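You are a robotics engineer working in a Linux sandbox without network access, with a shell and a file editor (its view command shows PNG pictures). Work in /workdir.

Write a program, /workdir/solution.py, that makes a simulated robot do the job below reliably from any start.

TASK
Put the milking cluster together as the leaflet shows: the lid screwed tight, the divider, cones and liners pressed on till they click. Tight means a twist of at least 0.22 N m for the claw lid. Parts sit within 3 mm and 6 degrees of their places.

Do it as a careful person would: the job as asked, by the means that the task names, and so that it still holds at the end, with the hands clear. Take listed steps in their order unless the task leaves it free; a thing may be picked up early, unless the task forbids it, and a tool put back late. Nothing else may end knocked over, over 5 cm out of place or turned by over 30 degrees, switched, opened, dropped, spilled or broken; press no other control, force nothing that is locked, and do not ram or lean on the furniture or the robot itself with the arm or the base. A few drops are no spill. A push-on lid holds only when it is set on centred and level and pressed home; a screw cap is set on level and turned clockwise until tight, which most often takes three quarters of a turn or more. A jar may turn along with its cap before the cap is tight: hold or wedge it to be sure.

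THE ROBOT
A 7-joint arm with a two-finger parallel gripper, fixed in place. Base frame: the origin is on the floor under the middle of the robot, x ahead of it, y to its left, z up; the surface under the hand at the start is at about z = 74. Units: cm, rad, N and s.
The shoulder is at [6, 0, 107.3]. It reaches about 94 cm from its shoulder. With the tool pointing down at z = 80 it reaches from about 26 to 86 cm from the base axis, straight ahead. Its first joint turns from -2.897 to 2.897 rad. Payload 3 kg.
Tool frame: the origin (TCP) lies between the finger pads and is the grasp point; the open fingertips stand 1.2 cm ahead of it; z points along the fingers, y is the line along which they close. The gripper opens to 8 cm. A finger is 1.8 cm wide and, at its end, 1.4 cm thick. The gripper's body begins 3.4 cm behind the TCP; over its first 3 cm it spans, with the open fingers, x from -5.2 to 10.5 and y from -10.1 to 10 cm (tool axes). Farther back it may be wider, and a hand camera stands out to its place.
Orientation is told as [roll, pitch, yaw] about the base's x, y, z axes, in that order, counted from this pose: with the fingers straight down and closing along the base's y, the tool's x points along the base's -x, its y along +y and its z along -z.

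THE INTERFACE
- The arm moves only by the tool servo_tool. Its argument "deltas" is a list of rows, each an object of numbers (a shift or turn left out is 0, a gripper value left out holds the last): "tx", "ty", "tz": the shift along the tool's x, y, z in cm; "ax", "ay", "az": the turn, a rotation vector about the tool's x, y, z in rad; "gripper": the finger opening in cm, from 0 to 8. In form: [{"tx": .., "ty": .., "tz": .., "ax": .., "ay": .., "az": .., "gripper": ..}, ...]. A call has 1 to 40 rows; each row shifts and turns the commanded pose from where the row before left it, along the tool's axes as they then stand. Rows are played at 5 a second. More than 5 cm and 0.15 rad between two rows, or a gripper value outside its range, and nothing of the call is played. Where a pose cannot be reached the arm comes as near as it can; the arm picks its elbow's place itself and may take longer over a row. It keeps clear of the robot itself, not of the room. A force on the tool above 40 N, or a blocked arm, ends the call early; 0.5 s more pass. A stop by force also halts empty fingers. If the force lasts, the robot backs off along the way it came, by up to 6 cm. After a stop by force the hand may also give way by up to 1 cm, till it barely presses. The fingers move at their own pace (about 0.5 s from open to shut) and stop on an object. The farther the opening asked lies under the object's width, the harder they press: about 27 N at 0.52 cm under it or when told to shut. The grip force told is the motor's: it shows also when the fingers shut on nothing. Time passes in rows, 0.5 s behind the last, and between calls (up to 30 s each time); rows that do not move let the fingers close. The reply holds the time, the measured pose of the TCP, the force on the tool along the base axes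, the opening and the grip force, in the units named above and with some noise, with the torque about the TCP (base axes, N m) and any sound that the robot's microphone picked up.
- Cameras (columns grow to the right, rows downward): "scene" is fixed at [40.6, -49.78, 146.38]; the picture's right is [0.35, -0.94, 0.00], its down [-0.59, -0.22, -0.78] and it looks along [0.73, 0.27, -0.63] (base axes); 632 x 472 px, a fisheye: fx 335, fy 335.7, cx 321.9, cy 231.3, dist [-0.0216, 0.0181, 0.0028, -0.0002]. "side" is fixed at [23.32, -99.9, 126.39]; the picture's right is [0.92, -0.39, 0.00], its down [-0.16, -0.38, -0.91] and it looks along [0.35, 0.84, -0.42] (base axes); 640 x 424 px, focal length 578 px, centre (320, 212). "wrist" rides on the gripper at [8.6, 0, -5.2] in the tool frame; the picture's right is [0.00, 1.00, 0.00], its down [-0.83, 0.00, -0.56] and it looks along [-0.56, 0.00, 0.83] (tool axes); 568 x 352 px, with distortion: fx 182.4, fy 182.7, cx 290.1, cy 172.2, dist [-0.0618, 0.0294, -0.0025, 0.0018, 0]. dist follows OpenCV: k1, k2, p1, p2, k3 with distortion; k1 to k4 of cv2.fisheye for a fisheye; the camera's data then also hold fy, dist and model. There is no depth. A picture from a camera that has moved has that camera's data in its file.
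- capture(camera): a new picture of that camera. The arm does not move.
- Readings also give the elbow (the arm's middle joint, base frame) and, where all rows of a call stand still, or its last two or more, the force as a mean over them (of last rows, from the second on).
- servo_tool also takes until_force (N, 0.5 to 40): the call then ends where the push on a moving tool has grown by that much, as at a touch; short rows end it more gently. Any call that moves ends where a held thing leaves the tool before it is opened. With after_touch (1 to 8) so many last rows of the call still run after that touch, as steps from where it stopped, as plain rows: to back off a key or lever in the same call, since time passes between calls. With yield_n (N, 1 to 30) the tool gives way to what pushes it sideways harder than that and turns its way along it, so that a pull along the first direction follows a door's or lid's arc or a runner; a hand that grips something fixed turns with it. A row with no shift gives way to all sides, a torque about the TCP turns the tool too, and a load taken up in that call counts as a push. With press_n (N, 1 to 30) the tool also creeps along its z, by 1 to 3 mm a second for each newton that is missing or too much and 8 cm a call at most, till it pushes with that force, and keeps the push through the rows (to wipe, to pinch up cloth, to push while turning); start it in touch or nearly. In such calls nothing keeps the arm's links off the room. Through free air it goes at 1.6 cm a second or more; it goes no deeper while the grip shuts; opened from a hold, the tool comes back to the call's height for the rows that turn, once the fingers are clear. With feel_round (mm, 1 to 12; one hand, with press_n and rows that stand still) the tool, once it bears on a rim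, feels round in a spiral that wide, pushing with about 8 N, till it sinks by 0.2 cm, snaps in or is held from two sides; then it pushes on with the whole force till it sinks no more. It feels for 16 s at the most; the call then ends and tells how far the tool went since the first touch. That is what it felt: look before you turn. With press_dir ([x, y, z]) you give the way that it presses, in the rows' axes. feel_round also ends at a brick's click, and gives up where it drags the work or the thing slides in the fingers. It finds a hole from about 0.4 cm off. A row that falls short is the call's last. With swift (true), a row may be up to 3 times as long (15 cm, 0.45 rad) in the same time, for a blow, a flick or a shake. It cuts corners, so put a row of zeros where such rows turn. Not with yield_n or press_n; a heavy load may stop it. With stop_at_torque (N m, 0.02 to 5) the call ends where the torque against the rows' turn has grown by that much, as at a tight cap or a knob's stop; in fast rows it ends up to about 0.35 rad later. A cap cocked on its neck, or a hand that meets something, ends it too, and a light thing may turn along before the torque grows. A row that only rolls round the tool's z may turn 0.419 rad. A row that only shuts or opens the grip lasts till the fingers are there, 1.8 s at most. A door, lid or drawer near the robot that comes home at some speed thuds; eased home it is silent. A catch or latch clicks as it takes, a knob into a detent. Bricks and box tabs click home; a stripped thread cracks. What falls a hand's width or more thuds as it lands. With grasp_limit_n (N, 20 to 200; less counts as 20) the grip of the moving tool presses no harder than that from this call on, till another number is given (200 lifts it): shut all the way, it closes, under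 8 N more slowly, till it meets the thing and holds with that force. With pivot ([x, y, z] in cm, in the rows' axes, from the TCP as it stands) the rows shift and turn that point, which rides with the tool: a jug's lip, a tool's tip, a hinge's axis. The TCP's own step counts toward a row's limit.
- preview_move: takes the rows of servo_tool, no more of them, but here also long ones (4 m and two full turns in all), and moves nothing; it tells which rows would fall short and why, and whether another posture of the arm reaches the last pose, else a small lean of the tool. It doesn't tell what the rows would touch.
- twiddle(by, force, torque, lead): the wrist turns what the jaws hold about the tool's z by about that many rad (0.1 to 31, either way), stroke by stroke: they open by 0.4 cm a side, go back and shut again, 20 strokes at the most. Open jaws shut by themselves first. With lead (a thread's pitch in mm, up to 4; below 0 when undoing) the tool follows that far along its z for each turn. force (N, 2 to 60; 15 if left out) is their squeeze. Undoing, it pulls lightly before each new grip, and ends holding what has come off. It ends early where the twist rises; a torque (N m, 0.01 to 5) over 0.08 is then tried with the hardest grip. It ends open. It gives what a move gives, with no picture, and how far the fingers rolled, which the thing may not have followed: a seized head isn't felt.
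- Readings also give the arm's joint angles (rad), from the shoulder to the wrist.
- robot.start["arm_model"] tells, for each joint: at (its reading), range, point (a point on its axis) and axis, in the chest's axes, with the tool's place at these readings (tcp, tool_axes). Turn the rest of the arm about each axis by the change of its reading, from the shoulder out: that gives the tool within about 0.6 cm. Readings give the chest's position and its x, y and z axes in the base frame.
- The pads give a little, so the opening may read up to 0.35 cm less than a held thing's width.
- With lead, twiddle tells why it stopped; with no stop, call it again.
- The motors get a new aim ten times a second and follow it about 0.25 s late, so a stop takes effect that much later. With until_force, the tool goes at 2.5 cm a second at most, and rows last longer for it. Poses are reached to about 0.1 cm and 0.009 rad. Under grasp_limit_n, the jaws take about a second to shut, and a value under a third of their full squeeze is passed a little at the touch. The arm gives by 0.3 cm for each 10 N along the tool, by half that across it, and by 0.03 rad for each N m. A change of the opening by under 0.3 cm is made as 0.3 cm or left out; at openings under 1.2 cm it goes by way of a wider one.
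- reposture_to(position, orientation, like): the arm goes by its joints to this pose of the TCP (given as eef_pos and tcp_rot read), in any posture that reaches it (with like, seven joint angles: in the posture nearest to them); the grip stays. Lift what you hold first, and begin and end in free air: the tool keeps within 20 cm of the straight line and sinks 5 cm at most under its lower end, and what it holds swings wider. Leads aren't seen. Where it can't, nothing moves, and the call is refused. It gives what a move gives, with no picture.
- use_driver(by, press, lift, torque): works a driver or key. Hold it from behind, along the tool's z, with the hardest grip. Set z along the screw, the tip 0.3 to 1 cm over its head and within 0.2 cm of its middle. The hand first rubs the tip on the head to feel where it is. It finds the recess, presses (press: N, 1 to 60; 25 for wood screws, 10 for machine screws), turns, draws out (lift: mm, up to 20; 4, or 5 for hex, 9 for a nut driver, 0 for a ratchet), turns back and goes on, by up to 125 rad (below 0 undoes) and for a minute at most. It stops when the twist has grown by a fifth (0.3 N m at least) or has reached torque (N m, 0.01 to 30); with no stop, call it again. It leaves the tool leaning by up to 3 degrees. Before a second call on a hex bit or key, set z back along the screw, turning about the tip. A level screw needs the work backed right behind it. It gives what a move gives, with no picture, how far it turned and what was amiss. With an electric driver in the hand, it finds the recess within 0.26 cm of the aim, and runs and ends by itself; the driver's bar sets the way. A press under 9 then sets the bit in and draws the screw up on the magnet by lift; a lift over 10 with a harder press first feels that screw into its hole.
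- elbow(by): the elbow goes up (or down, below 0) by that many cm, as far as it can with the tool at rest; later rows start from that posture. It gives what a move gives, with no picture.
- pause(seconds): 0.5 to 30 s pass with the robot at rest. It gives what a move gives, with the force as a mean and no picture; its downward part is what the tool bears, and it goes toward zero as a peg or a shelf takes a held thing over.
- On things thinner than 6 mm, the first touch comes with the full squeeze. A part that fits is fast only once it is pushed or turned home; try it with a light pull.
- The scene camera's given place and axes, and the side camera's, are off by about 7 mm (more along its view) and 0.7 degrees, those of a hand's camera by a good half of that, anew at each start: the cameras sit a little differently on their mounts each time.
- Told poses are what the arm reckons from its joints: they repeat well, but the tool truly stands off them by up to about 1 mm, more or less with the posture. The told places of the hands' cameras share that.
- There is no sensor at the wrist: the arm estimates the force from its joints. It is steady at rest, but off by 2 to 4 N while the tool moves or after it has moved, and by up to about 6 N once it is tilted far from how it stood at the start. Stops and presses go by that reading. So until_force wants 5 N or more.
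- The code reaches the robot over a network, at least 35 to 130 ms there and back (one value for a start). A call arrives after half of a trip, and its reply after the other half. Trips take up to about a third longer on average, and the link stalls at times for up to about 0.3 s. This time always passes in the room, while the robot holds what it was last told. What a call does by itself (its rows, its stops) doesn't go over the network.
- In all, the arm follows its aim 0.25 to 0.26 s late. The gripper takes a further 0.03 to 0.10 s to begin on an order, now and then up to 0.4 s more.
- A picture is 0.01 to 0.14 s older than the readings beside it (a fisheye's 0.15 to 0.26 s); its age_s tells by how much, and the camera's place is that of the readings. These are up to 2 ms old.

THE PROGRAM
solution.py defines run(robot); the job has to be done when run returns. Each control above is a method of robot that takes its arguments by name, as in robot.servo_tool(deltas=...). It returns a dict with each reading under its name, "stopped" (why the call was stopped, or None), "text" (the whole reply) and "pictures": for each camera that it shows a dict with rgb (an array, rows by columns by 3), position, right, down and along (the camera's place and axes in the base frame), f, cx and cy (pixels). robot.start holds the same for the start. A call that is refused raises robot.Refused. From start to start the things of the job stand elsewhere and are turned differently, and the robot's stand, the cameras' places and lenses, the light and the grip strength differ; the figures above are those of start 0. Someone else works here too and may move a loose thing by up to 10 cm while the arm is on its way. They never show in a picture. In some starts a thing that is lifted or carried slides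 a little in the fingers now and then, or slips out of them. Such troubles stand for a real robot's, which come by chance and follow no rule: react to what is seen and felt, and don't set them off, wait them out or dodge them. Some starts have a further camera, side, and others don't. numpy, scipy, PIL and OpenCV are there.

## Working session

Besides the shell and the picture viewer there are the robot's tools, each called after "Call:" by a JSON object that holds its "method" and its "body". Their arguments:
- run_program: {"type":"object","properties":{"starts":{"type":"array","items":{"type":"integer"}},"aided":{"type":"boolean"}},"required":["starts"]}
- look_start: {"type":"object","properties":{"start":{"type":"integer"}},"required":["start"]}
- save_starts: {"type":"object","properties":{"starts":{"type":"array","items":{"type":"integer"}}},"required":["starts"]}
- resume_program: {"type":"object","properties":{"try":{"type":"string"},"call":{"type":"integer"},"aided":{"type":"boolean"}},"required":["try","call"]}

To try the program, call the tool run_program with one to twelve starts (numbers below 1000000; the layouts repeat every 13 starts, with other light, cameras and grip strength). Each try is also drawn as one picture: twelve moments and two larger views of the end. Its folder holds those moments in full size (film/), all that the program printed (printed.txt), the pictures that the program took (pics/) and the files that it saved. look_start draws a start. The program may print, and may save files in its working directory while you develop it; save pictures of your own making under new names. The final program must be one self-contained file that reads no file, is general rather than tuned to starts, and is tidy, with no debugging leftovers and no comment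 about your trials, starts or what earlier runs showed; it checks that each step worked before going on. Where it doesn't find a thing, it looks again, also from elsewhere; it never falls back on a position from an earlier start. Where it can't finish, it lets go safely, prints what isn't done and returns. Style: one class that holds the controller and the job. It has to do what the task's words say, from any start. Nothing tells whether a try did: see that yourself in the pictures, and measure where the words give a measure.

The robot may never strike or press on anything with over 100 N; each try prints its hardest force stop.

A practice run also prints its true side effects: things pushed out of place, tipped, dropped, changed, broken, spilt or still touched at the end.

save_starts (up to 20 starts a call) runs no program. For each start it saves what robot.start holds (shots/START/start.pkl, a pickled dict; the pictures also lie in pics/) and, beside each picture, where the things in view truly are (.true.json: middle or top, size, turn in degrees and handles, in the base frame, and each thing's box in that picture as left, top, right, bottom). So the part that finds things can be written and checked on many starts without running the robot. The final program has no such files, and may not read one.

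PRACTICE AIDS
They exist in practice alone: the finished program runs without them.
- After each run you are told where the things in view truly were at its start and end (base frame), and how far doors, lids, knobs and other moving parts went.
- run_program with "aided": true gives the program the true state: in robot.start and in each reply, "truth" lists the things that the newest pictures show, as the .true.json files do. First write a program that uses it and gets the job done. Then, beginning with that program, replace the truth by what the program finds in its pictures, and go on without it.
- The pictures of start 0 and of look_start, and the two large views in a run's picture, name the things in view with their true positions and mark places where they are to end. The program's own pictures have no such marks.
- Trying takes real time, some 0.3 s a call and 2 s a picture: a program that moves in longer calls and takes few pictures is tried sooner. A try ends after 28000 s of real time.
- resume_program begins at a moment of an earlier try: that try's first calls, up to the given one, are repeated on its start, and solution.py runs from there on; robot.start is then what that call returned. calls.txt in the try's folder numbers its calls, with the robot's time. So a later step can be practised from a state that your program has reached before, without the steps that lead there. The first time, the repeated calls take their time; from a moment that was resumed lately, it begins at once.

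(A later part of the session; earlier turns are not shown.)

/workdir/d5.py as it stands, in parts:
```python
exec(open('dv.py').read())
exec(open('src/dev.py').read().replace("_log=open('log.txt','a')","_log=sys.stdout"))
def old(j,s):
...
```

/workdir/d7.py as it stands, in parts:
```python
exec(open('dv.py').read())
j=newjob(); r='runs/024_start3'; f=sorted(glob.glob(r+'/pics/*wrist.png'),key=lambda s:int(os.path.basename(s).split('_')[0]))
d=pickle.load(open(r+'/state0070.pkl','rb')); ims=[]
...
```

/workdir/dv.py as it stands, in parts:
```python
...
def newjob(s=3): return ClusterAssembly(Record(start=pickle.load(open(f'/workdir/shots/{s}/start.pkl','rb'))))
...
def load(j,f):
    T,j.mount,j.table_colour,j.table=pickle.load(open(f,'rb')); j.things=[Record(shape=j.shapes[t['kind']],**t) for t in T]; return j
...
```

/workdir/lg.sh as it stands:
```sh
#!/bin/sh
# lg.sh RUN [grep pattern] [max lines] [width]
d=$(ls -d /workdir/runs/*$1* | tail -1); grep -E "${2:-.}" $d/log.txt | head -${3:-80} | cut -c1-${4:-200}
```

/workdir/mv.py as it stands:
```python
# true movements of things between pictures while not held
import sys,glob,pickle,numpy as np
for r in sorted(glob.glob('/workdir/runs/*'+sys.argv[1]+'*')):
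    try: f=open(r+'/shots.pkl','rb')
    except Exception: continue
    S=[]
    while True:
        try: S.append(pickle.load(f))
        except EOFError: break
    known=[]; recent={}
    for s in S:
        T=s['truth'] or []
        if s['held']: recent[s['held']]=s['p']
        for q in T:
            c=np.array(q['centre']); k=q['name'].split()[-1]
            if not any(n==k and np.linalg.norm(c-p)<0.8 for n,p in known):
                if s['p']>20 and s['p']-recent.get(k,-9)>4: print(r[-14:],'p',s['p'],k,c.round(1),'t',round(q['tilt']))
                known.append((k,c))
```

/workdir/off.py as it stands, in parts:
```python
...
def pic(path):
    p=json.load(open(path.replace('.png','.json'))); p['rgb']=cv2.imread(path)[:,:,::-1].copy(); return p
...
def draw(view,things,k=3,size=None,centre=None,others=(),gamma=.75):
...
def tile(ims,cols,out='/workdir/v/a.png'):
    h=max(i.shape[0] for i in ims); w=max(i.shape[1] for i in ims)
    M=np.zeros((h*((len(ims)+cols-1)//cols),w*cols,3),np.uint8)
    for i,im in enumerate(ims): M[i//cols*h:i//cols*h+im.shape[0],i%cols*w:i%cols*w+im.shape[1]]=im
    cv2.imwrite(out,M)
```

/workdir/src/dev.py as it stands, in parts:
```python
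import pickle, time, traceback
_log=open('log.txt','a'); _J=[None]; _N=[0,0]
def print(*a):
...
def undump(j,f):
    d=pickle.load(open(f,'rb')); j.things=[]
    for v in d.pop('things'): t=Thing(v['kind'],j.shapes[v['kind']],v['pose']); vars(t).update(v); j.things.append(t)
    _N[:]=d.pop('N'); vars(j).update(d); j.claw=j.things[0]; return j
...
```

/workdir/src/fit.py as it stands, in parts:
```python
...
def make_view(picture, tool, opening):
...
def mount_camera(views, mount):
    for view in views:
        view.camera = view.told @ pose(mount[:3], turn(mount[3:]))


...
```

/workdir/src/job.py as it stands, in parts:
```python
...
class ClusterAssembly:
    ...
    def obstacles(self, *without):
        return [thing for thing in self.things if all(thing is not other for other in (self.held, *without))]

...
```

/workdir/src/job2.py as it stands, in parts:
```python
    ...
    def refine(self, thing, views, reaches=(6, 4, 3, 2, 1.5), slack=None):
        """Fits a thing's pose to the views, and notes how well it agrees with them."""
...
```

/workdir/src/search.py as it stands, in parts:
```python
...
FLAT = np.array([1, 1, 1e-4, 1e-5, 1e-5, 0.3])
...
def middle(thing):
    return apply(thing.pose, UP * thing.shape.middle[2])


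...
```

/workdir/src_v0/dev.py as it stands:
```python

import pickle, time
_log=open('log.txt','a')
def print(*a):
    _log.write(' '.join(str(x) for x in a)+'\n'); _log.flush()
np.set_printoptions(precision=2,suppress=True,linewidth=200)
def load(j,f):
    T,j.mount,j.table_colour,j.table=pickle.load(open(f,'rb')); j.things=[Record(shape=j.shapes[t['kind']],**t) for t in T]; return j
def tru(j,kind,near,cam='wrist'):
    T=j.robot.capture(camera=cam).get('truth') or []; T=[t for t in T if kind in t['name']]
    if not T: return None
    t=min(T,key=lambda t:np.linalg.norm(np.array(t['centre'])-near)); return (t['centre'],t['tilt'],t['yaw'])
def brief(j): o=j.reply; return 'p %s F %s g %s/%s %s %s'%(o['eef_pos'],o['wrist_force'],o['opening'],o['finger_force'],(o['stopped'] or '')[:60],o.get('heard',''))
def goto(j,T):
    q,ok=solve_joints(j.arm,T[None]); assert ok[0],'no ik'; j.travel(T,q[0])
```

Call:
{"method": "run_program", "body": {"starts": [26,27,28,29,31,32], "aided": true}}

```text
start 26: the program ran to its end; ended at 1776 s after 1376 calls; force stops 0; side effects: none; picture: runs/026_start26/film.png
truly, at the start (base frame, cm): valve ball middle [47.2, 1.0, 75.0], turned -31.0 degrees; claw seal middle [77.7, 34.6, 75.8], turned -91.0 degrees; teat cup shell middle [64.7, -39.8, 79.9], turned 9.0 degrees; teat cup shell middle [64.4, -27.7, 79.9], turned 6.0 degrees; teat cup shell middle [60.6, -56.7, 79.9], turned 172.0 degrees; teat cup shell middle [88.1, -41.4, 79.9], turned 78.0 degrees; claw lid middle [59.2, 8.3, 76.0], turned 28.0 degrees; air divider middle [65.9, -20.2, 75.1], turned 21.0 degrees; amber sight cone middle [59.8, 20.1, 76.1], turned -70.0 degrees; teat cup liner middle [88.4, -33.3, 76.2], turned 29.0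 degrees; amber sight cone middle [78.3, 7.8, 76.1], turned -77.0 degrees; teat cup liner middle [60.4, -5.6, 79.3], turned 79.0 degrees; amber sight cone middle [87.6, 23.9, 76.1], turned -6.0 degrees; teat cup liner middle [51.8, -23.9, 76.1], turned 108.0 degrees; amber sight cone middle [63.7, 33.6, 76.1], turned -38.0 degrees; teat cup liner middle [51.4, -40.3, 76.1], turned -81.0 degrees
truly, at the end (base frame, cm): valve ball middle [67.0, -8.1, 77.2], turned -76.0 degrees; claw seal middle [67.0, -8.1, 78.7], turned -165.0 degrees; teat cup shell middle [72.8, -14.5, 86.4], turned -87.0 degrees; teat cup shell middle [72.7, -1.6, 86.4], turned -88.0 degrees; teat cup shell middle [60.0, -1.6, 86.4], turned -89.0 degrees; teat cup shell middle [60.0, -14.4, 86.4], turned -89.0 degrees; claw lid middle [67.0, -8.0, 80.9], turned 174.0 degrees; air divider middle [67.0, -8.0, 83.0], turned 0.0 degrees; amber sight cone middle [73.4, -14.4, 80.2], turned -87.0 degrees; teat cup liner middle [60.6, -14.4, 90.2], turned -107.0 degrees; amber sight cone middle [73.4, -1.6, 80.2], turned -87.0 degrees; teat cup liner middle [60.6, -1.6, 90.2], turned 71.0 degrees; amber sight cone middle [60.6, -1.6, 80.2], turned -61.0 degrees; teat cup liner middle [73.3, -1.6, 90.2], turned -121.0 degrees; amber sight cone middle [60.6, -14.4, 80.2], turned -118.0 degrees; teat cup liner middle [73.3, -14.5, 90.2], turned -82.0 degrees

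start 27: the program ran to its end; ended at 1690 s after 1286 calls; force stops 0; side effects: none; picture: runs/026_start27/film.png
truly, at the start (base frame, cm): valve ball middle [59.7, 5.9, 75.0], turned -165.0 degrees; claw seal middle [78.0, 30.0, 75.8], turned -90.0 degrees; teat cup shell middle [78.3, -3.0, 79.9], turned 69.0 degrees; teat cup shell middle [46.6, -18.8, 79.9], turned -139.0 degrees; teat cup shell middle [67.5, -27.8, 79.9], turned -62.0 degrees; teat cup shell middle [57.6, -41.8, 79.9], turned 157.0 degrees; claw lid middle [92.0, 21.4, 76.0], turned -101.0 degrees; air divider middle [67.7, -14.1, 75.6], turned -45.0 degrees; amber sight cone middle [47.9, 22.2, 76.1], turned -16.0 degrees; teat cup liner middle [53.4, -3.9, 76.1], turned 93.0 degrees; amber sight cone middle [65.0, 20.9, 76.1], turned 88.0 degrees; teat cup liner middle [54.4, -17.3, 76.3], turned 75.0 degrees; amber sight cone middle [67.8, 12.5, 76.1], turned 119.0 degrees; teat cup liner middle [78.3, -14.3, 76.1], turned 114.0 degrees; amber sight cone middle [57.1, 22.7, 76.1], turned -120.0 degrees; teat cup liner middle [71.6, -55.5, 76.1], turned -165.0 degrees
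truly, at the end (base frame, cm): valve ball middle [67.1, -8.1, 77.2], turned -174.0 degrees; claw seal middle [67.0, -8.0, 78.7], turned -164.0 degrees; teat cup shell middle [72.8, -1.6, 86.4], turned -91.0 degrees; teat cup shell middle [60.0, -1.6, 86.4], turned -91.0 degrees; teat cup shell middle [72.8, -14.5, 86.4], turned -88.0 degrees; teat cup shell middle [60.0, -14.4, 86.4], turned -92.0 degrees; claw lid middle [67.0, -8.0, 80.9], turned 102.0 degrees; air divider middle [67.0, -8.0, 83.0], turned -2.0 degrees; amber sight cone middle [60.6, -14.4, 80.2], turned -97.0 degrees; teat cup liner middle [73.4, -14.4, 90.2], turned -121.0 degrees; amber sight cone middle [73.4, -14.4, 80.2], turned 41.0 degrees; teat cup liner middle [73.4, -1.6, 90.2], turned -136.0 degrees; amber sight cone middle [73.4, -1.6, 80.2], turned 132.0 degrees; teat cup liner middle [60.6, -1.6, 90.2], turned -141.0 degrees; amber sight cone middle [60.6, -1.6, 80.2], turned -107.0 degrees; teat cup liner middle [60.6, -14.4, 90.2], turned -104.0 degrees

start 28: the program ran to its end; ended at 3316 s after 2612 calls; force stops 2, the hardest at 60 N; side effects: none; picture: runs/026_start28/film.png
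truly, at the start (base frame, cm): valve ball middle [73.8, 47.9, 75.0], turned -179.0 degrees; claw seal middle [78.0, 40.0, 75.8], turned -90.0 degrees; teat cup shell middle [78.4, 2.0, 79.9], turned 64.0 degrees; teat cup shell middle [61.5, -17.3, 79.9], turned 5.0 degrees; teat cup shell middle [44.3, -5.1, 79.9], turned -72.0 degrees; teat cup shell middle [63.4, -33.5, 79.9], turned -160.0 degrees; claw lid middle [77.4, 12.0, 76.3], turned -132.0 degrees; air divider middle [66.5, 7.4, 75.6], turned -24.0 degrees; amber sight cone middle [48.5, 17.3, 76.1], turned -80.0 degrees; teat cup liner middle [69.0, -19.3, 76.1], turned -84.0 degrees; amber sight cone middle [51.2, 29.1, 76.1], turned -102.0 degrees; teat cup liner middle [55.3, 0.9, 76.1], turned 62.0 degrees; amber sight cone middle [52.4, 7.6, 76.1], turned -57.0 degrees; teat cup liner middle [51.2, -32.3, 76.1], turned 147.0 degrees; amber sight cone middle [57.5, 33.9, 76.1], turned 177.0 degrees; teat cup liner middle [82.0, -35.1, 76.3], turned 138.0 degrees
truly, at the end (base frame, cm): valve ball middle [66.9, 2.0, 77.2], turned 152.0 degrees; claw seal middle [67.0, 2.0, 78.7], turned -59.0 degrees; teat cup shell middle [77.0, -6.9, 76.7], turned 177.0 degrees; teat cup shell middle [72.9, 8.3, 86.4], turned -83.0 degrees; teat cup shell middle [72.8, -4.5, 86.4], turned -89.0 degrees; teat cup shell middle [60.0, 8.5, 86.4], turned -93.0 degrees; claw lid middle [67.0, 2.0, 80.9], turned 23.0 degrees; air divider middle [67.0, 2.0, 83.0], turned -1.0 degrees; amber sight cone middle [73.4, -4.4, 80.2], turned -93.0 degrees; teat cup liner middle [69.1, -19.3, 76.1], turned -66.0 degrees; amber sight cone middle [60.6, 8.4, 80.2], turned -118.0 degrees; teat cup liner middle [55.1, 1.0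, 76.1], turned 80.0 degrees; amber sight cone middle [73.4, 8.4, 80.2], turned -76.0 degrees; teat cup liner middle [51.1, -32.4, 76.1], turned 165.0 degrees; amber sight cone middle [60.6, -4.4, 80.2], turned 26.0 degrees; teat cup liner middle [82.0, -35.1, 76.3], turned 138.0 degrees

start 29: the program ran to its end; ended at 1710 s after 1346 calls; force stops 0; side effects: none; picture: runs/026_start29/film.png
truly, at the start (base frame, cm): valve ball middle [53.3, 46.2, 75.0], turned -71.0 degrees; claw seal middle [77.7, 39.3, 75.8], turned -92.0 degrees; teat cup shell middle [75.4, -49.7, 79.9], turned 105.0 degrees; teat cup shell middle [54.3, -11.0, 79.9], turned 165.0 degrees; teat cup shell middle [54.3, -26.1, 79.9], turned 85.0 degrees; teat cup shell middle [62.6, -44.2, 79.9], turned -3.0 degrees; claw lid middle [79.1, 20.1, 76.8], turned 15.0 degrees; air divider middle [81.4, 4.1, 75.1], turned 51.0 degrees; amber sight cone middle [60.5, 25.0, 76.1], turned -52.0 degrees; teat cup liner middle [64.7, 23.7, 76.1], turned 153.0 degrees; amber sight cone middle [54.9, 53.4, 76.1], turned 117.0 degrees; teat cup liner middle [79.4, -8.8, 76.1], turned -153.0 degrees; amber sight cone middle [80.4, 11.3, 76.1], turned 79.0 degrees; teat cup liner middle [70.2, -24.6, 76.3], turned -19.0 degrees; amber sight cone middle [67.3, 34.5, 76.1], turned -91.0 degrees; teat cup liner middle [66.8, -34.9, 76.1], turned -169.0 degrees
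truly, at the end (base frame, cm): valve ball middle [67.0, 2.0, 77.2], turned -137.0 degrees; claw seal middle [67.0, 2.0, 78.7], turned -76.0 degrees; teat cup shell middle [60.0, -4.4, 86.4], turned -90.0 degrees; teat cup shell middle [72.9, 8.4, 86.4], turned -87.0 degrees; teat cup shell middle [72.9, -4.4, 86.4], turned -91.0 degrees; teat cup shell middle [60.0, 8.3, 86.4], turned -91.0 degrees; claw lid middle [67.0, 2.0, 80.9], turned 136.0 degrees; air divider middle [67.0, 2.0, 83.0], turned 95.0 degrees; amber sight cone middle [73.4, -4.4, 80.2], turned -107.0 degrees; teat cup liner middle [73.4, 8.4, 90.2], turned -137.0 degrees; amber sight cone middle [60.6, -4.4, 80.2], turned 72.0 degrees; teat cup liner middle [60.6, 8.3, 90.2], turned -99.0 degrees; amber sight cone middle [73.4, 8.4, 80.2], turned 55.0 degrees; teat cup liner middle [73.4, -4.4, 90.2], turned -124.0 degrees; amber sight cone middle [60.6, 8.4, 80.2], turned -82.0 degrees; teat cup liner middle [60.6, -4.4, 90.2], turned -75.0 degrees

start 31: the program ran to its end; ended at 1983 s after 1535 calls; force stops 5, the hardest at 40 N; side effects: wj liner holder was pushed out of place; wj liner holder is still touched; picture: runs/026_start31/film.png
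truly, at the start (base frame, cm): valve ball middle [78.3, 3.6, 75.0], turned -169.0 degrees; claw seal middle [76.8, 31.2, 75.8], turned -85.0 degrees; teat cup shell middle [67.1, -27.2, 79.9], turned 171.0 degrees; teat cup shell middle [43.4, -25.5, 79.9], turned -160.0 degrees; teat cup shell middle [52.3, -11.3, 79.9], turned -124.0 degrees; teat cup shell middle [57.2, -53.2, 79.9], turned -75.0 degrees; claw lid middle [79.9, 11.9, 76.8], turned -116.0 degrees; air divider middle [67.3, 42.1, 75.1], turned 166.0 degrees; amber sight cone middle [53.6, 21.4, 76.1], turned -120.0 degrees; teat cup liner middle [79.3, -11.2, 76.2], turned -42.0 degrees; amber sight cone middle [42.3, -5.7, 76.1], turned 25.0 degrees; teat cup liner middle [83.9, -45.7, 76.1], turned -64.0 degrees; amber sight cone middle [62.7, 10.4, 76.1], turned 32.0 degrees; teat cup liner middle [66.3, -41.9, 76.1], turned -125.0 degrees; amber sight cone middle [67.4, 26.8, 76.1], turned -108.0 degrees; teat cup liner middle [53.2, -42.8, 76.1], turned -126.0 degrees
truly, at the end (base frame, cm): valve ball middle [67.1, -8.1, 77.2], turned 162.0 degrees; claw seal middle [67.0, -8.0, 78.7], turned -161.0 degrees; teat cup shell middle [72.8, -14.5, 86.4], turned -88.0 degrees; teat cup shell middle [60.0, -1.6, 86.4], turned -92.0 degrees; teat cup shell middle [72.8, -1.6, 86.4], turned -90.0 degrees; teat cup shell middle [60.0, -14.5, 86.4], turned -88.0 degrees; claw lid middle [67.0, -8.0, 80.9], turned 15.0 degrees; air divider middle [67.0, -8.0, 83.0], turned 92.0 degrees; amber sight cone middle [60.6, -1.6, 80.2], turned -150.0 degrees; teat cup liner middle [73.4, -14.4, 90.2], turned -143.0 degrees; amber sight cone middle [73.4, -14.4, 80.2], turned -68.0 degrees; teat cup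 liner middle [60.6, -14.4, 90.2], turned -10.0 degrees; amber sight cone middle [73.4, -1.6, 80.2], turned 21.0 degrees; teat cup liner middle [60.6, -1.6, 90.2], turned -111.0 degrees; amber sight cone middle [60.6, -14.4, 80.2], turned -9.0 degrees; teat cup liner middle [73.4, -1.6, 90.2], turned -113.0 degrees

start 32: the program ran to its end; ended at 1853 s after 1381 calls; force stops 1, the hardest at 40 N; side effects: wj liner holder was pushed out of place; picture: runs/026_start32/film.png
truly, at the start (base frame, cm): valve ball middle [81.2, 34.8, 75.8], turned 118.0 degrees; claw seal middle [78.0, 45.0, 75.8], turned -90.0 degrees; teat cup shell middle [60.4, -3.8, 79.9], turned -111.0 degrees; teat cup shell middle [65.1, -38.4, 79.9], turned -50.0 degrees; teat cup shell middle [45.0, 0.4, 79.9], turned -37.0 degrees; teat cup shell middle [52.6, -37.3, 79.9], turned -94.0 degrees; claw lid middle [63.5, 50.9, 76.0], turned 142.0 degrees; air divider middle [74.2, 28.9, 75.9], turned 65.0 degrees; amber sight cone middle [77.6, 16.5, 76.1], turned -155.0 degrees; teat cup liner middle [61.8, 9.3, 79.3], turned -6.0 degrees; amber sight cone middle [56.9, 19.1, 76.1], turned 173.0 degrees; teat cup liner middle [77.0, -1.4, 76.1], turned -53.0 degrees; amber sight cone middle [65.1, 21.3, 76.1], turned 37.0 degrees; teat cup liner middle [72.1, -24.7, 76.3], turned -32.0 degrees; amber sight cone middle [55.9, 27.4, 76.1], turned -162.0 degrees; teat cup liner middle [86.0, -36.5, 76.1], turned 74.0 degrees
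truly, at the end (base frame, cm): valve ball middle [67.0, 6.9, 77.2], turned 53.0 degrees; claw seal middle [67.0, 6.9, 78.7], turned -77.0 degrees; teat cup shell middle [72.8, 13.4, 86.4], turned -91.0 degrees; teat cup shell middle [60.0, 13.4, 86.4], turned -89.0 degrees; teat cup shell middle [72.8, 0.6, 86.4], turned -90.0 degrees; teat cup shell middle [60.0, 0.6, 86.4], turned -90.0 degrees; claw lid middle [67.0, 7.0, 80.9], turned -98.0 degrees; air divider middle [67.0, 7.0, 83.0], turned 96.0 degrees; amber sight cone middle [73.4, 0.6, 80.2], turned 157.0 degrees; teat cup liner middle [73.4, 13.4, 90.2], turned -26.0 degrees; amber sight cone middle [60.6, 13.4, 80.2], turned 138.0 degrees; teat cup liner middle [60.6, 13.4, 90.2], turned -113.0 degrees; amber sight cone middle [73.4, 13.4, 80.2], turned 32.0 degrees; teat cup liner middle [73.4, 0.6, 90.2], turned 163.0 degrees; amber sight cone middle [60.6, 0.6, 80.2], turned -76.0 degrees; teat cup liner middle [89.3, -37.0, 76.1], turned 1.0 degrees
```

```bash
cd /workdir && python3 mv.py 026_start | cut -c5- | head -24; for s in 26 27 29 31 32; do echo == $s; ./lg.sh 026_start$s 'TROUBLE|HEARD|END|Error|rack \[|slid|clear' 14 185; done
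```

```text
26_start26 p 144 liner [ 74.2 -13.6  90.3] t 7
26_start27 p 70 cone [63.  14.7 76.1] t 0
26_start28 p 35 shell [77.  -6.9 76.7] t 90
26_start32 p 54 cone [81.9 11.6 76.1] t 0
26_start32 p 154 liner [ 89.3 -37.   76.1] t 77
== 26
  51 c47 p14   found rack [ 78.06 -37.51  77.98] t0 y0 e0.40 c0.40 m0.59
  92 c70 p18 clear liner [60.39 -5.58 79.3 ] t0 y-0 e0.76 c0.99 m1.22
1231 c961 p112 TROUBLE the shell has not stayed where it was put [63.18 17.55 79.37] p [61.89, 16.25, 95.19] F [0.1, -1.7, 2.4] g 5.24/0.0  
1566 c1228 p139 clear rack [ 77.99 -37.47  77.98] t0 y-0 e0.40 c0.40 m0.59
1566 c1228 p139 rack [ 77.99 -37.47  74.  ] [ 62.99 -37.47  74.  ] [0.  0.  8.1]
1590 c1238 p139   slid p [63.07, -37.38, 81.78] F [2.9, 1.3, 0.3] g 7.0/32.7  
1736 c1352 p152 rack [ 63.06 -37.43  74.  ] [ 77.99 -37.47  74.  ] [0.  0.  8.1]
1755 c1360 p152   slid p [77.79, -37.5, 81.52] F [-6.0, 0.6, -1.2] g 7.02/32.3  
1775 c1376 p155 END 1 1775.9
== 27
  51 c47 p14   found rack [ 78.59 -36.91  77.98] t0 y-1 e0.58 c0.58 m0.76
  91 c70 p18 clear liner [ 78.18 -14.26  76.07] t77 y-108 e0.79 c0.98 m1.19
 490 c329 p49 TROUBLE the divider is not where it was [ 67.63 -14.04  75.55] p [66.87, -14.87, 80.25] F [-0.4, 0.2, -0.4] g 4.55/0.0  
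 521 c354 p54 TROUBLE the divider is not where it was [ 67.66 -14.04  75.55] p [66.84, -14.92, 80.19] F [0.1, 0.9, 0.2] g 4.55/0.1  
 693 c489 p70 TROUBLE the cone is not where it was [64.8  20.98 76.15] p [64.81, 20.99, 81.35] F [0.7, 0.6, -0.3] g 4.7/0.1  
1014 c756 p98 TROUBLE the shell is not where it was [ 46.88 -19.2   79.9 ] p [48.0, -19.2, 92.22] F [0.1, -0.6, -0.7] g 6.25/0.1  
1124 c845 p111 TROUBLE the shell is not where it was [ 57.34 -42.25  79.9 ] p [57.35, -42.26, 92.32] F [0.3, 0.9, -0.6] g 6.33/0.0  
1152 c869 p116 TROUBLE the shell is not where it was [ 57.41 -42.21  79.9 ] p [57.73, -42.68, 87.75] F [1.0, 0.2, -0.6] g 6.3/0.1  
1178 c889 p120 TROUBLE the shell is not where it was [ 57.35 -42.24  79.9 ] p [57.26, -43.36, 92.26] F [0.4, 0.2, 0.2] g 6.3/0.1  
1203 c909 p124 TROUBLE the shell is not where it was [ 57.37 -42.25  79.9 ] p [56.94, -43.25, 92.26] F [0.1, 0.2, -0.3] g 6.3/0.0  
1228 c929 p128 TROUBLE the shell is not where it was [ 57.35 -42.25  79.9 ] p [57.68, -43.29, 92.24] F [-0.5, 0.4, 0.3] g 6.3/0.0  
1690 c1286 p162 END 9 1690.4
== 29
  51 c46 p14   found rack [ 78.08 -27.51  77.98] t0 y-0 e0.64 c0.64 m0.83
  92 c70 p18 clear liner [79.37 -8.78 76.17] t77 y5 e0.89 c0.98 m1.21
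 446 c307 p44 TROUBLE the divider is not where it was [81.4   4.15 75.1 ] p [81.38, 4.11, 79.91] F [0.5, -0.5, -1.4] g 4.55/0.1  
 474 c331 p49 TROUBLE the divider is not where it was [81.44  4.12 75.1 ] p [81.46, 4.08, 79.91] F [0.5, -2.8, -0.5] g 4.55/0.1  
 502 c355 p54 TROUBLE the divider is not where it was [81.56  4.15 75.1 ] p [81.55, 4.23, 79.91] F [1.5, -0.7, -1.2] g 4.55/0.2  
 814 c620 p79 TROUBLE the shell slipped out [ 54.25 -11.57  74.  ] p [54.25, -11.57, 90.65] F [2.0, -0.3, -0.2] g 0.0/23.2 stopped in row 6: the held thing left the tool; the commanded 
1263 c988 p126 TROUBLE the shell is not where it was [ 74.85 -49.9   79.9 ] p [74.01, -49.34, 87.67] F [0.8, 1.1, 0.9] g 6.27/0.0  
1300 c1017 p131 TROUBLE the shell is not where it was [ 74.86 -49.9   79.9 ] p [74.04, -49.36, 87.67] F [0.5, 2.2, 0.0] g 6.27/0.0  
1710 c1346 p163 END 6 1710.2
== 31
  50 c46 p14   found rack [ 76.35 -43.04  77.98] t0 y-1 e0.62 c0.62 m0.79
  90 c69 p18 clear liner [ 79.38 -11.06  76.25] t75 y162 e0.88 c0.99 m1.27
1336 c1050 p121 clear rack [ 76.35 -43.03  77.98] t0 y-1 e0.62 c0.62 m0.79
1336 c1050 p121 rack [ 76.35 -43.03  74.  ] [ 61.35 -42.89  74.  ] [0.  2.5 8.1]
1359 c1058 p121   slid p [62.14, -40.25, 82.72] F [11.0, -0.5, 7.5] g 6.95/34.9  
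1431 c1112 p129 TROUBLE the liner has not stayed where it was put [58.8  22.61 74.84] p [58.31, 19.96, 91.49] F [-0.5, -0.7, -0.4] g 6.93/0.0  
1516 c1182 p137 rack [ 62.34 -42.85  74.  ] [ 76.35 -43.03  74.  ] [0.  2.5 8.1]
1527 c1190 p137 TROUBLE the fingers missed the rack [ 62.34 -42.85  77.98] p [62.27, -40.07, 83.43] F [-0.3, 0.5, -0.4] g 0.0/25.7  
1549 c1207 p140 rack [ 62.34 -42.85  74.  ] [ 76.35 -43.03  74.  ] [0.  2.5 8.1]
1560 c1215 p140 TROUBLE the fingers missed the rack [ 62.34 -42.85  77.98] p [62.3, -40.16, 83.42] F [-0.6, 0.3, 1.0] g 0.0/28.1  
1582 c1232 p143 rack [ 62.34 -42.85  74.  ] [ 76.35 -43.03  74.  ] [0.  2.5 8.1]
1593 c1240 p143 TROUBLE the fingers missed the rack [ 62.34 -42.85  77.98] p [62.35, -40.15, 83.42] F [0.0, -0.1, -0.4] g 0.0/27.8  
1614 c1257 p146 rack [ 62.34 -42.85  74.  ] [ 76.35 -43.03  74.  ] [0.  2.5 8.1]
1626 c1265 p146 TROUBLE the fingers missed the rack [ 62.34 -42.85  77.98] p [62.14, -40.19, 83.27] F [-6.3, -1.1, 1.1] g 1.53/35.9  
== 32
  51 c46 p14   found rack [ 77.93 -22.52  77.98] t0 y-0 e0.66 c0.66 m0.84
  93 c69 p18 clear liner [61.73  9.31 79.3 ] t0 y-0 e0.80 c1.00 m1.25
 175 c110 p23 clear liner [76.92 -1.38 76.16] t77 y62 e0.92 c0.99 m1.29
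 615 c399 p53 TROUBLE the fingers missed the cone [77.54 16.55 76.15] p [77.55, 16.56, 77.84] F [-0.1, 0.4, -0.4] g 0.0/24.6  
 899 c633 p78 TROUBLE the cone is not on its seat [60.53  0.6  78.  ] p [60.38, 0.74, 93.09] F [0.0, -0.6, -0.3] g 3.76/0.1  
1628 c1196 p148 clear rack [ 77.91 -22.5   77.98] t0 y-0 e0.74 c0.74 m0.84
1628 c1196 p148 rack [ 77.91 -22.5   74.  ] [ 62.91 -22.48  74.  ] [0.  0.  8.1]
1654 c1206 p148   slid p [62.99, -22.32, 82.15] F [8.6, -2.1, -0.4] g 7.0/31.0  
1704 c1243 p153 TROUBLE the fingers missed the liner [ 86.08 -36.43  76.08] p [84.62, -39.23, 79.45] F [-0.4, -1.4, 3.6] g 0.0/23.9 stopped in row 2: the held thing left the tool; the c
1726 c1260 p156 TROUBLE no liner can be taken [ 89.21 -36.95  76.11] p [75.35, -40.65, 97.19] F [0.5, -0.6, -0.5] g 8.0/0.1  
1738 c1271 p159 TROUBLE no liner can be taken [ 89.31 -37.02  75.99] p [77.78, -35.61, 97.2] F [-0.1, -0.2, -0.8] g 8.0/0.1  
1748 c1281 p162 TROUBLE no liner can be taken [ 89.28 -37.    76.02] p [77.85, -35.62, 97.2] F [0.0, -0.8, -0.6] g 8.0/0.0  
1759 c1291 p165 TROUBLE no liner can be taken [ 89.28 -36.99  76.  ] p [77.86, -35.67, 97.2] F [0.4, 0.6, 0.2] g 8.0/0.0  
1769 c1301 p168 TROUBLE no liner can be taken [ 89.26 -36.98  76.04] p [77.88, -35.66, 97.24] F [0.5, -1.1, 0.0] g 8.0/0.1  
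```

```bash
cd /workdir && ./lg.sh 026_start28 'TROUBLE|HEARD|END|Error|SLID' 14 190; for s in 29 32; do ./lg.sh 026_start$s 'divider' 14 150; done
```

```text
 163 c97 p21   SLID
 458 c296 p40   SLID
 743 c538 p59 TROUBLE the shell is not where it was [77.82  2.42 79.9 ] p [77.8, 2.45, 92.28] F [-1.8, -1.2, 0.2] g 6.23/0.1  
1139 c847 p115 TROUBLE a shell is nowhere to be seen [66.93  2.08 76.8 ] p [54.88, 3.18, 99.79] F [-0.2, -0.4, 0.2] g 5.29/0.1  
1291 c974 p150 TROUBLE a shell is nowhere to be seen [66.93  2.08 76.8 ] p [63.07, 3.87, 97.65] F [-0.1, 0.3, -1.0] g 7.98/0.1  
1448 c1100 p185 TROUBLE a shell is nowhere to be seen [66.93  2.08 76.8 ] p [63.12, 3.95, 97.69] F [-1.4, -0.3, 0.4] g 7.98/0.1  
1605 c1226 p220 TROUBLE a shell is nowhere to be seen [66.93  2.08 76.8 ] p [63.07, 3.98, 97.71] F [-1.5, -0.9, 0.4] g 7.98/0.0  
1759 c1352 p255 TROUBLE a shell is nowhere to be seen [66.93  2.08 76.8 ] p [63.12, 4.05, 97.65] F [0.0, -2.0, -0.3] g 7.98/0.1  
1917 c1478 p290 TROUBLE a shell is nowhere to be seen [66.93  2.08 76.8 ] p [63.09, 3.98, 97.64] F [-0.5, -2.0, -0.4] g 7.98/0.1  
2071 c1604 p325 TROUBLE a shell is nowhere to be seen [66.93  2.08 76.8 ] p [63.09, 3.94, 97.65] F [-0.7, 0.0, -0.2] g 7.98/0.0  
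2228 c1730 p360 TROUBLE a shell is nowhere to be seen [66.93  2.08 76.8 ] p [63.12, 3.98, 97.69] F [-0.4, -0.4, 0.8] g 7.98/0.0  
2381 c1856 p395 TROUBLE a shell is nowhere to be seen [66.93  2.08 76.8 ] p [63.11, 3.94, 97.65] F [0.3, 0.1, -0.4] g 7.98/0.0  
2536 c1982 p430 TROUBLE a shell is nowhere to be seen [66.93  2.08 76.8 ] p [63.14, 3.95, 97.64] F [-0.1, -2.3, 0.0] g 7.98/0.1  
2690 c2108 p465 TROUBLE a shell is nowhere to be seen [66.93  2.08 76.8 ] p [63.13, 3.94, 97.64] F [0.8, -0.7, 0.1] g 7.98/0.1  
  92 c70 p18   found divider [81.44  4.14 75.1 ] t0 y53 e0.85 c0.97 m1.34 n175
 434 c296 p42 plan divider [81.46  4.15 75.1 ] t0 y52 e0.85 c0.97 m1.34 n175 seat cost 0.4 w2.6 d0.7 lean0 tilt0 []
 439 c301 p43   track divider [81.4   4.15 75.1 ] t0 y50 e0.42 c0.90 m1.34 n175 shift 0.07 turn -2.1 | true-est [ 0.   -0.05  0.  ] tilt 0 yaw 51
 446 c307 p44   track divider [81.49  4.21 75.1 ] t0 y54 e0.42 c0.64 m1.34 n175 shift 0.11 turn 4.1 | true-est [-0.09 -0.11  0.  ] tilt 0 yaw 51
 446 c307 p44 TROUBLE the divider is not where it was [81.4   4.15 75.1 ] p [81.38, 4.11, 79.91] F [0.5, -0.5, -1.4] g 4.55/0.1  
 463 c321 p47 plan divider [81.46  4.18 75.1 ] t0 y51 e0.83 c0.97 m1.34 n175 seat cost 0.4 w2.6 d0.7 lean0 tilt0 []
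 467 c325 p48   track divider [81.44  4.12 75.1 ] t0 y49 e0.67 c0.83 m1.34 n175 shift 0.06 turn -2.0 | true-est [-0.04 -0.02  0.  ] tilt 0 yaw 51
 474 c331 p49   track divider [81.39  4.14 75.1 ] t0 y50 e0.36 c0.85 m1.34 n175 shift 0.05 turn 0.4 | true-est [ 0.01 -0.04  0.  ] tilt 0 yaw 51
 474 c331 p49 TROUBLE the divider is not where it was [81.44  4.12 75.1 ] p [81.46, 4.08, 79.91] F [0.5, -2.8, -0.5] g 4.55/0.1  
 491 c345 p52 plan divider [81.46  4.18 75.1 ] t0 y51 e0.83 c0.97 m1.34 n175 seat cost 1.2 w2.6 d0.7 lean0 tilt0 []
 495 c349 p53   track divider [81.56  4.15 75.1 ] t0 y50 e0.50 c0.79 m1.34 n175 shift 0.10 turn -1.0 | true-est [-0.16 -0.05  0.  ] tilt 0 yaw 51
 502 c355 p54   track divider [81.45  4.2  75.1 ] t0 y53 e0.38 c0.79 m1.34 n175 shift 0.12 turn 3.1 | true-est [-0.05 -0.1   0.  ] tilt 0 yaw 51
 502 c355 p54 TROUBLE the divider is not where it was [81.56  4.15 75.1 ] p [81.55, 4.23, 79.91] F [1.5, -0.7, -1.2] g 4.55/0.2  
 519 c369 p57 plan divider [81.46  4.18 75.1 ] t0 y50 e0.82 c0.97 m1.34 n175 seat cost 1.4 w2.6 d0.7 lean8 tilt8 []
  93 c69 p18   found divider [74.18 28.93 75.55] t0 y65 e0.87 c0.71 m1.23 n186
 536 c336 p47 plan divider [74.17 28.9  75.55] t0 y65 e0.87 c0.71 m1.23 n186 seat cost 0.1 w2.6 d0.7 lean0 tilt0 []
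 543 c342 p48   track divider [74.15 28.98 75.55] t0 y65 e0.77 c0.90 m1.23 n186 shift 0.09 turn -0.7 | true-est [ 0.05 -0.08  0.35] tilt 0 yaw 65
 550 c348 p49   track divider [74.18 29.1  75.55] t0 y66 e0.81 c0.92 m1.23 n186 shift 0.12 turn 1.1 | true-est [ 0.02 -0.2   0.35] tilt 0 yaw 65
 572 c365 p50   hold divider e0.42 [ 0.15 -0.02 -0.27] across 0.10 [ 0.6  2.2 -1.6] | true-est [ 0.02 -0.18  0.45] tilt 5 yaw 96
 598 c385 p51   inspect divider [66.9   7.06 82.71] t0 y95 e0.80 c0.87 m1.23 n34 [-0.02  0.07 -0.29] | true-est [ 0.1  -0.06  0.29] tilt 0 yaw 96
```

```bash
cd /workdir && cat src/fit.py | sed -n 1,165p; cat dv.py
```

```text
# ---------------------------------------------------------------- pictures

def make_view(picture, tool, opening):
    axes = Rotation.from_matrix(np.array([picture['right'], picture['down'], picture['along']]).T).as_matrix()
    rgb = np.asarray(picture['rgb'], np.float32)
    view = Record(told=pose(picture['position'], axes), tool=tool, rgb=rgb, tone=np.sqrt(rgb + 8),
                  focal=np.array([picture['f'], picture.get('fy', picture['f'])]),
                  centre=np.array([picture['cx'], picture['cy']]),
                  lens=np.r_[picture.get('dist', []), np.zeros(5)][:5], opening=opening)
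    view.camera = view.told
    view.free = free_of_hand(view)
    return view


def project(view, points, camera=None):
    camera = view.camera if camera is None else camera
    local = (points - camera[:3, 3]) @ camera[:3, :3]
    depth = np.maximum(local[..., 2], 0.3 * np.abs(local[..., :2]).max(-1) + 1e-6)
    x, y = local[..., 0] / depth, local[..., 1] / depth
    k1, k2, p1, p2, k3 = view.lens
    r2 = x * x + y * y
    gain = 1 + r2 * (k1 + r2 * (k2 + r2 * k3))
    bent = np.stack([x * gain + 2 * p1 * x * y + p2 * (r2 + 2 * x * x),
                     y * gain + p1 * (r2 + 2 * y * y) + 2 * p2 * x * y], -1)
    return bent * view.focal + view.centre


def free_of_hand(view):
    """1 where the picture is not covered by the hand itself."""
    height, width = view.rgb.shape[:2]
    free = np.ones((height, width), np.uint8)
    boxes = [((-3, 2.6), (y, y + 4), (-8, -3.5)) for y in range(-10, 10, 4)]
    gap = view.opening / 2
    for side in (-1, 1):
        boxes += [((-1.0, 1.0), (side * gap, side * (gap + 1.5)), (-1.0, 1.2)),
                  ((-1.0, 1.0), (side * (gap + 0.3), side * (gap + 2.1)), (-2.2, -1.0)),
                  ((-1.1, 1.1), (side * (gap + 0.3), side * (gap + 2.8)), (-4.0, -2.2))]
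    for box in boxes:
        corners = np.array(np.meshgrid(*box)).reshape(3, -1).T
        outline = project(view, apply(view.tool, corners)).round().astype(np.int32)
        cv2.fillConvexPoly(free, cv2.convexHull(outline), 0)
    free[:2], free[:, :2], free[:, -2:], free[int(height * 0.87):] = 0, 0, 0, 0
    return cv2.erode(free, np.ones((3, 3), np.uint8)).astype(np.float32)


def sample(image, pixels):
    flat = pixels.reshape(-1, 2).astype(np.float32)
    count = len(flat)
    padded = np.resize(flat, (count // 1024 + 1, 1024, 2)) if count else np.zeros((1, 1024, 2), np.float32)
    values = cv2.remap(image, padded, None, cv2.INTER_LINEAR, borderValue=0)
    return values.reshape(-1, *image.shape[2:])[:count].reshape(pixels.shape[:-1] + image.shape[2:])


def hidden(points, eye, things):
    """Which points are out of sight from the eye, behind any of the things."""
    covered = np.zeros(len(points), bool)
    lengths = np.linalg.norm(eye - points, axis=1)
    for thing in things:
        back = inverse(thing.pose)
        starts = apply(back, points)
        rays = (apply(back, eye) - starts) / lengths[:, None] + 1e-9
        walls = (np.array([thing.shape.low, thing.shape.high])[:, None] - starts) / rays
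        first, last = np.maximum(walls.min(0).max(1), 0.25), np.minimum(walls.max(0).min(1), lengths)
        near = np.flatnonzero((last > first) & ~covered)
        if len(near):
            steps = np.linspace(first[near], last[near], int((last - first)[near].max() / thing.shape.cell / 1.3) + 3)
            covered[near] = distance(thing.shape, starts[near] + steps[..., None] * rays[near]).min(0) < -0.05
    return covered


def outline(thing, view, others=(), only=True):
    """The thing's edge points that show in the view, with their pixels and outward normals."""
    shape = thing.shape
    eye = view.camera[:3, 3]
    sight = apply(inverse(thing.pose), eye) - shape.points
    left, right = (shape.left * sight).sum(1) > 0, (shape.right * sight).sum(1) > 0
    index = np.flatnonzero(((left != right) | (shape.crease & left & right)) & only)
    pixels = project(view, apply(thing.pose, shape.points[index]))
    index = index[sample(view.free, pixels) > 0.99]
    index = index[~hidden(apply(thing.pose, shape.points[index]), eye, [thing, *others])]
    points = shape.points[index]
    pixels, onward, outward = (project(view, apply(thing.pose, points + 0.02 * step))
                               for step in (0, shape.along[index], shape.left[index] + shape.right[index]))
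    normals = unit((onward - pixels)[:, ::-1] * (1, -1))
    normals *= np.where((normals * (outward - pixels)).sum(1) < 0, -1, 1)[:, None]
    return Record(thing=thing, view=view, points=points, pixels=pixels, normals=normals,
                  rim=(left != right)[index], nipple=(shape.piece[index] > 0) & shape.round)


def find_edges(line, reach):
    """Looks along each normal for the picture's edge; adds its place and how clear it is."""
    offsets = np.arange(-reach - 1.5, reach + 1.6, 0.5)
    across = line.pixels[:, None] + offsets[:, None] * line.normals[:, None]
    aside = 0.8 * line.normals[:, None, ::-1] * (1, -1)
    tones = sum(sample(line.view.tone, across + k * aside) for k in (-1, 0, 1)) / 3
    slope = np.linalg.norm(tones[:, 2:] - tones[:, :-2], axis=-1)
    peak = (slope[:, 1:-1] >= slope[:, :-2]) & (slope[:, 1:-1] >= slope[:, 2:])
    merit = peak * np.minimum(slope[:, 1:-1], 1.5 + 0.2 * slope[:, 1:-1]) * np.exp(-(offsets[2:-2] / reach) ** 2)
    best, each = merit.argmax(1), np.arange(len(merit))
    before, top, after = (slope[each, best + k] for k in range(3))
    shift = offsets[best + 2] + 0.25 * np.clip((before - after) / np.minimum(before - 2 * top + after, -1e-6), -1, 1)
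    line.found, line.shift = line.pixels + shift[:, None] * line.normals, shift
    line.clear = np.clip((top - 0.3) / 0.9, 0, 1) * (merit[each, best] > 0) * (sample(line.view.free, line.found) > 0.99)
    return line


def nudged(frame, change, about=np.zeros(3)):
    """A frame shifted and turned by a small change, both in the outer axes, about a point of its own."""
    rotation = turn(change[3:]) @ frame[:3, :3]
    return pose(apply(frame, about) + change[:3] - rotation @ about, rotation)


def edge_rows(line, camera=False):
    """Misfits of a line's points, and their derivatives by a nudge of the thing (and of the camera)."""
    thing, view = line.thing, line.view
    world = apply(thing.pose, line.points)
    pixels = project(view, world)
    slope = np.stack([((project(view, world + 0.01 * axis) - pixels) * line.normals).sum(1) / 0.01
                      for axis in np.eye(3)], 1)
    by_thing = np.hstack([slope, np.cross(world - apply(thing.pose, thing.shape.middle), slope)])
    if thing.shape.round:
        by_thing[:, 3:] -= np.outer(by_thing[:, 3:] @ thing.pose[:3, 2] * ~line.nipple, thing.pose[:3, 2])
    axes = view.told[:3, :3]
    by_camera = -np.hstack([slope @ axes, np.cross(world - view.camera[:3, 3], slope) @ axes])
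    return ((pixels - line.found) * line.normals).sum(1), by_thing, by_camera


def mount_camera(views, mount):
    for view in views:
        view.camera = view.told @ pose(mount[:3], turn(mount[3:]))


def fit(things, views, reaches=(5, 3, 2, 1.5), others=(), mount=None):
    """Moves the things (and the camera's mount, if given) until their edges lie on the pictures' edges.

    Each thing's `slack` tells how far each of its six freedoms may be expected to move."""
    size = 6 * len(things) + 6
    moved = np.zeros(size)
    stiffness = np.r_[np.concatenate([thing.slack for thing in things]), [0.5] * 3, [0.01] * 3] ** -2.0
    if mount is None:
        stiffness[-6:] = 1e12
    else:
        moved[-6:] = mount
    for reach in reaches:
        lines = [(k, find_edges(outline(thing, view, [o for o in (*things, *others) if o is not thing]), reach))
                 for k, thing in enumerate(things) for view in views]
        for _ in range(3):
            normal, pull = np.diag(stiffness), -stiffness * moved
            for k, line in lines:
                misfit, by_thing, by_camera = edge_rows(line)
                weight = line.clear * np.where(line.rim, 1, 0.6) / (1 + (misfit / (0.3 * reach)) ** 2)
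                rows = np.hstack([by_thing, by_camera])
                place = np.r_[6 * k:6 * k + 6, size - 6:size]
                normal[np.ix_(place, place)] += rows.T @ (rows * weight[:, None])
                pull[place] -= rows.T @ (weight * misfit)
            step = np.linalg.solve(normal, pull)
            moved += step
            for k, thing in enumerate(things):
                thing.pose = nudged(thing.pose, step[6 * k:6 * k + 6], thing.shape.middle)
            if mount is not None:
                mount[:] = moved[-6:]
                mount_camera(views, mount)
    return [line for _, line in lines]
exec(open('/workdir/off.py').read())
exec(open('/workdir/src/hand.py').read()); exec(''.join(l for f in sorted(glob.glob('/workdir/src/job*.py')) for l in open(f) if 'claw = Thing' not in l or '# dbg' not in l))
def newjob(s=3): return ClusterAssembly(Record(start=pickle.load(open(f'/workdir/shots/{s}/start.pkl','rb'))))
def save(j,f): pickle.dump(([{k:v for k,v in vars(t).items() if k!='shape'} for t in j.things],j.mount,j.table_colour,j.table),open(f,'wb'))
def load(j,f):
    T,j.mount,j.table_colour,j.table=pickle.load(open(f,'rb')); j.things=[Record(shape=j.shapes[t['kind']],**t) for t in T]; return j
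def vs_truth(t,TR):
    c=apply(t.pose,t.shape.middle if t.kind=='shell' else UP*t.shape.middle[2]); Q=[q for q in TR if t.kind==q['name'].split()[-1]]
    if not Q: return '(%.1f %.1f %.0f)'%(*c[:2],np.degrees(yaw_of(t.pose)))
    q=min(Q,key=lambda q:np.linalg.norm(c-q['centre'])); o='e%.1f t%.0f/%d'%(np.linalg.norm(c-q['centre']),tilt_of(t.pose),q['tilt'])
    if t.kind in NIPPLES: o+=' y%.0f n%.0f'%(np.degrees(wrapped(yaw_of(t.pose)-np.radians(q['yaw']-90),NIPPLES[t.kind])),t.nipples)
    return o
COL={'claw':(120,90,60),'rack':(160,160,160),'leaflet':(200,200,120),'board':(230,230,230),'shell':(90,160,90),'liner':(0,0,0),'lid':(255,120,0),'cone':(0,170,255),'seal':(0,0,255),'ball':(0,90,255),'divider':(120,0,120)}
def topmap(j,box=(45,100,-62,10),k=7,tag='',balls=None):
    im=np.full((int((box[1]-box[0])*k),int((box[3]-box[2])*k),3),(170,205,225),np.uint8); px=lambda p:np.c_[(box[3]-p[:,1])*k,(box[1]-p[:,0])*k].astype(int)
    for r in (80,85,90): cv2.circle(im,tuple(px(np.array([[6.,0]]))[0].tolist()),int(r*k),(140,170,190),1)
    for t in j.things:
        for q in px(apply(t.pose,t.shape.points)): cv2.circle(im,tuple(q.tolist()),1,COL[t.kind],-1)
    if balls is not None:
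        for q,r in zip(px(balls),balls[:,3]): cv2.circle(im,tuple(q.tolist()),int(r*k),(0,0,200),1)
    cv2.putText(im,tag,(4,18),0,.7,(0,0,255),2); cv2.rectangle(im,(0,0),im.shape[1::-1],(0,0,0),2); return im
```

```bash
cd /workdir && cat > rr.py <<'E'
exec(open('/workdir/dv.py').read())
exec(open('/workdir/src/dev.py').read().replace("_log=open('log.txt','a')","_log=sys.stdout"))
class Run:
    def __init__(s,name):
        s.d=sorted(glob.glob('/workdir/runs/*'+name))[-1]; s.shots={}; f=open(s.d+'/shots.pkl','rb')
        while True:
            try: x=pickle.load(f); s.shots[x['p']]=x
            except EOFError: break
        s.pics=sorted(glob.glob(s.d+'/pics/*wrist.png'),key=lambda n:int(os.path.basename(n).split('_')[0]))
        s.states=[(pickle.load(open(f,'rb'))['N'][1],f) for f in sorted(glob.glob(s.d+'/state*.pkl'))]
        s.log=open(s.d+'/log.txt').read().splitlines(); s.j=newjob()
    def job(s,p):
        f=[f for n,f in s.states if n<p] or [s.states[0][1]]; return undump(s.j,f[-1])
    def view(s,p):
        x=s.shots[p]; v=make_view(pic(s.pics[p]),x['tool'],x['opening']); mount_camera([v],s.j.mount); return v
E
cat > t1.py <<'E'
exec(open('rr.py').read())
ims=[]
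for name,p,kind in [a.split(':') for a in sys.argv[1:]]:
    p=int(p); R=Run(name); j=R.job(p); v=R.view(p)
    t=min((t for t in j.things if t.kind==kind),key=lambda t:np.linalg.norm(middle(t)-v.tool[:3,3]))
    j.refine(t,[v],(10,6,4,3,2,1.5),FLAT); 
    im=draw(v,[t],2,190,middle(t),j.obstacles(t),.9); cv2.putText(im,'%d e%.2f'%(p,t.edges),(4,18),0,.6,(0,0,255),2); ims.append(im)
tile(ims,4)
E
python3 t1.py 026_start27:49:divider 026_start29:49:divider 026_start27:98:shell 026_start27:111:shell 026_start27:116:shell 026_start29:126:shell 026_start28:59:shell 026_start27:124:shell
```

```text
(no output)
```

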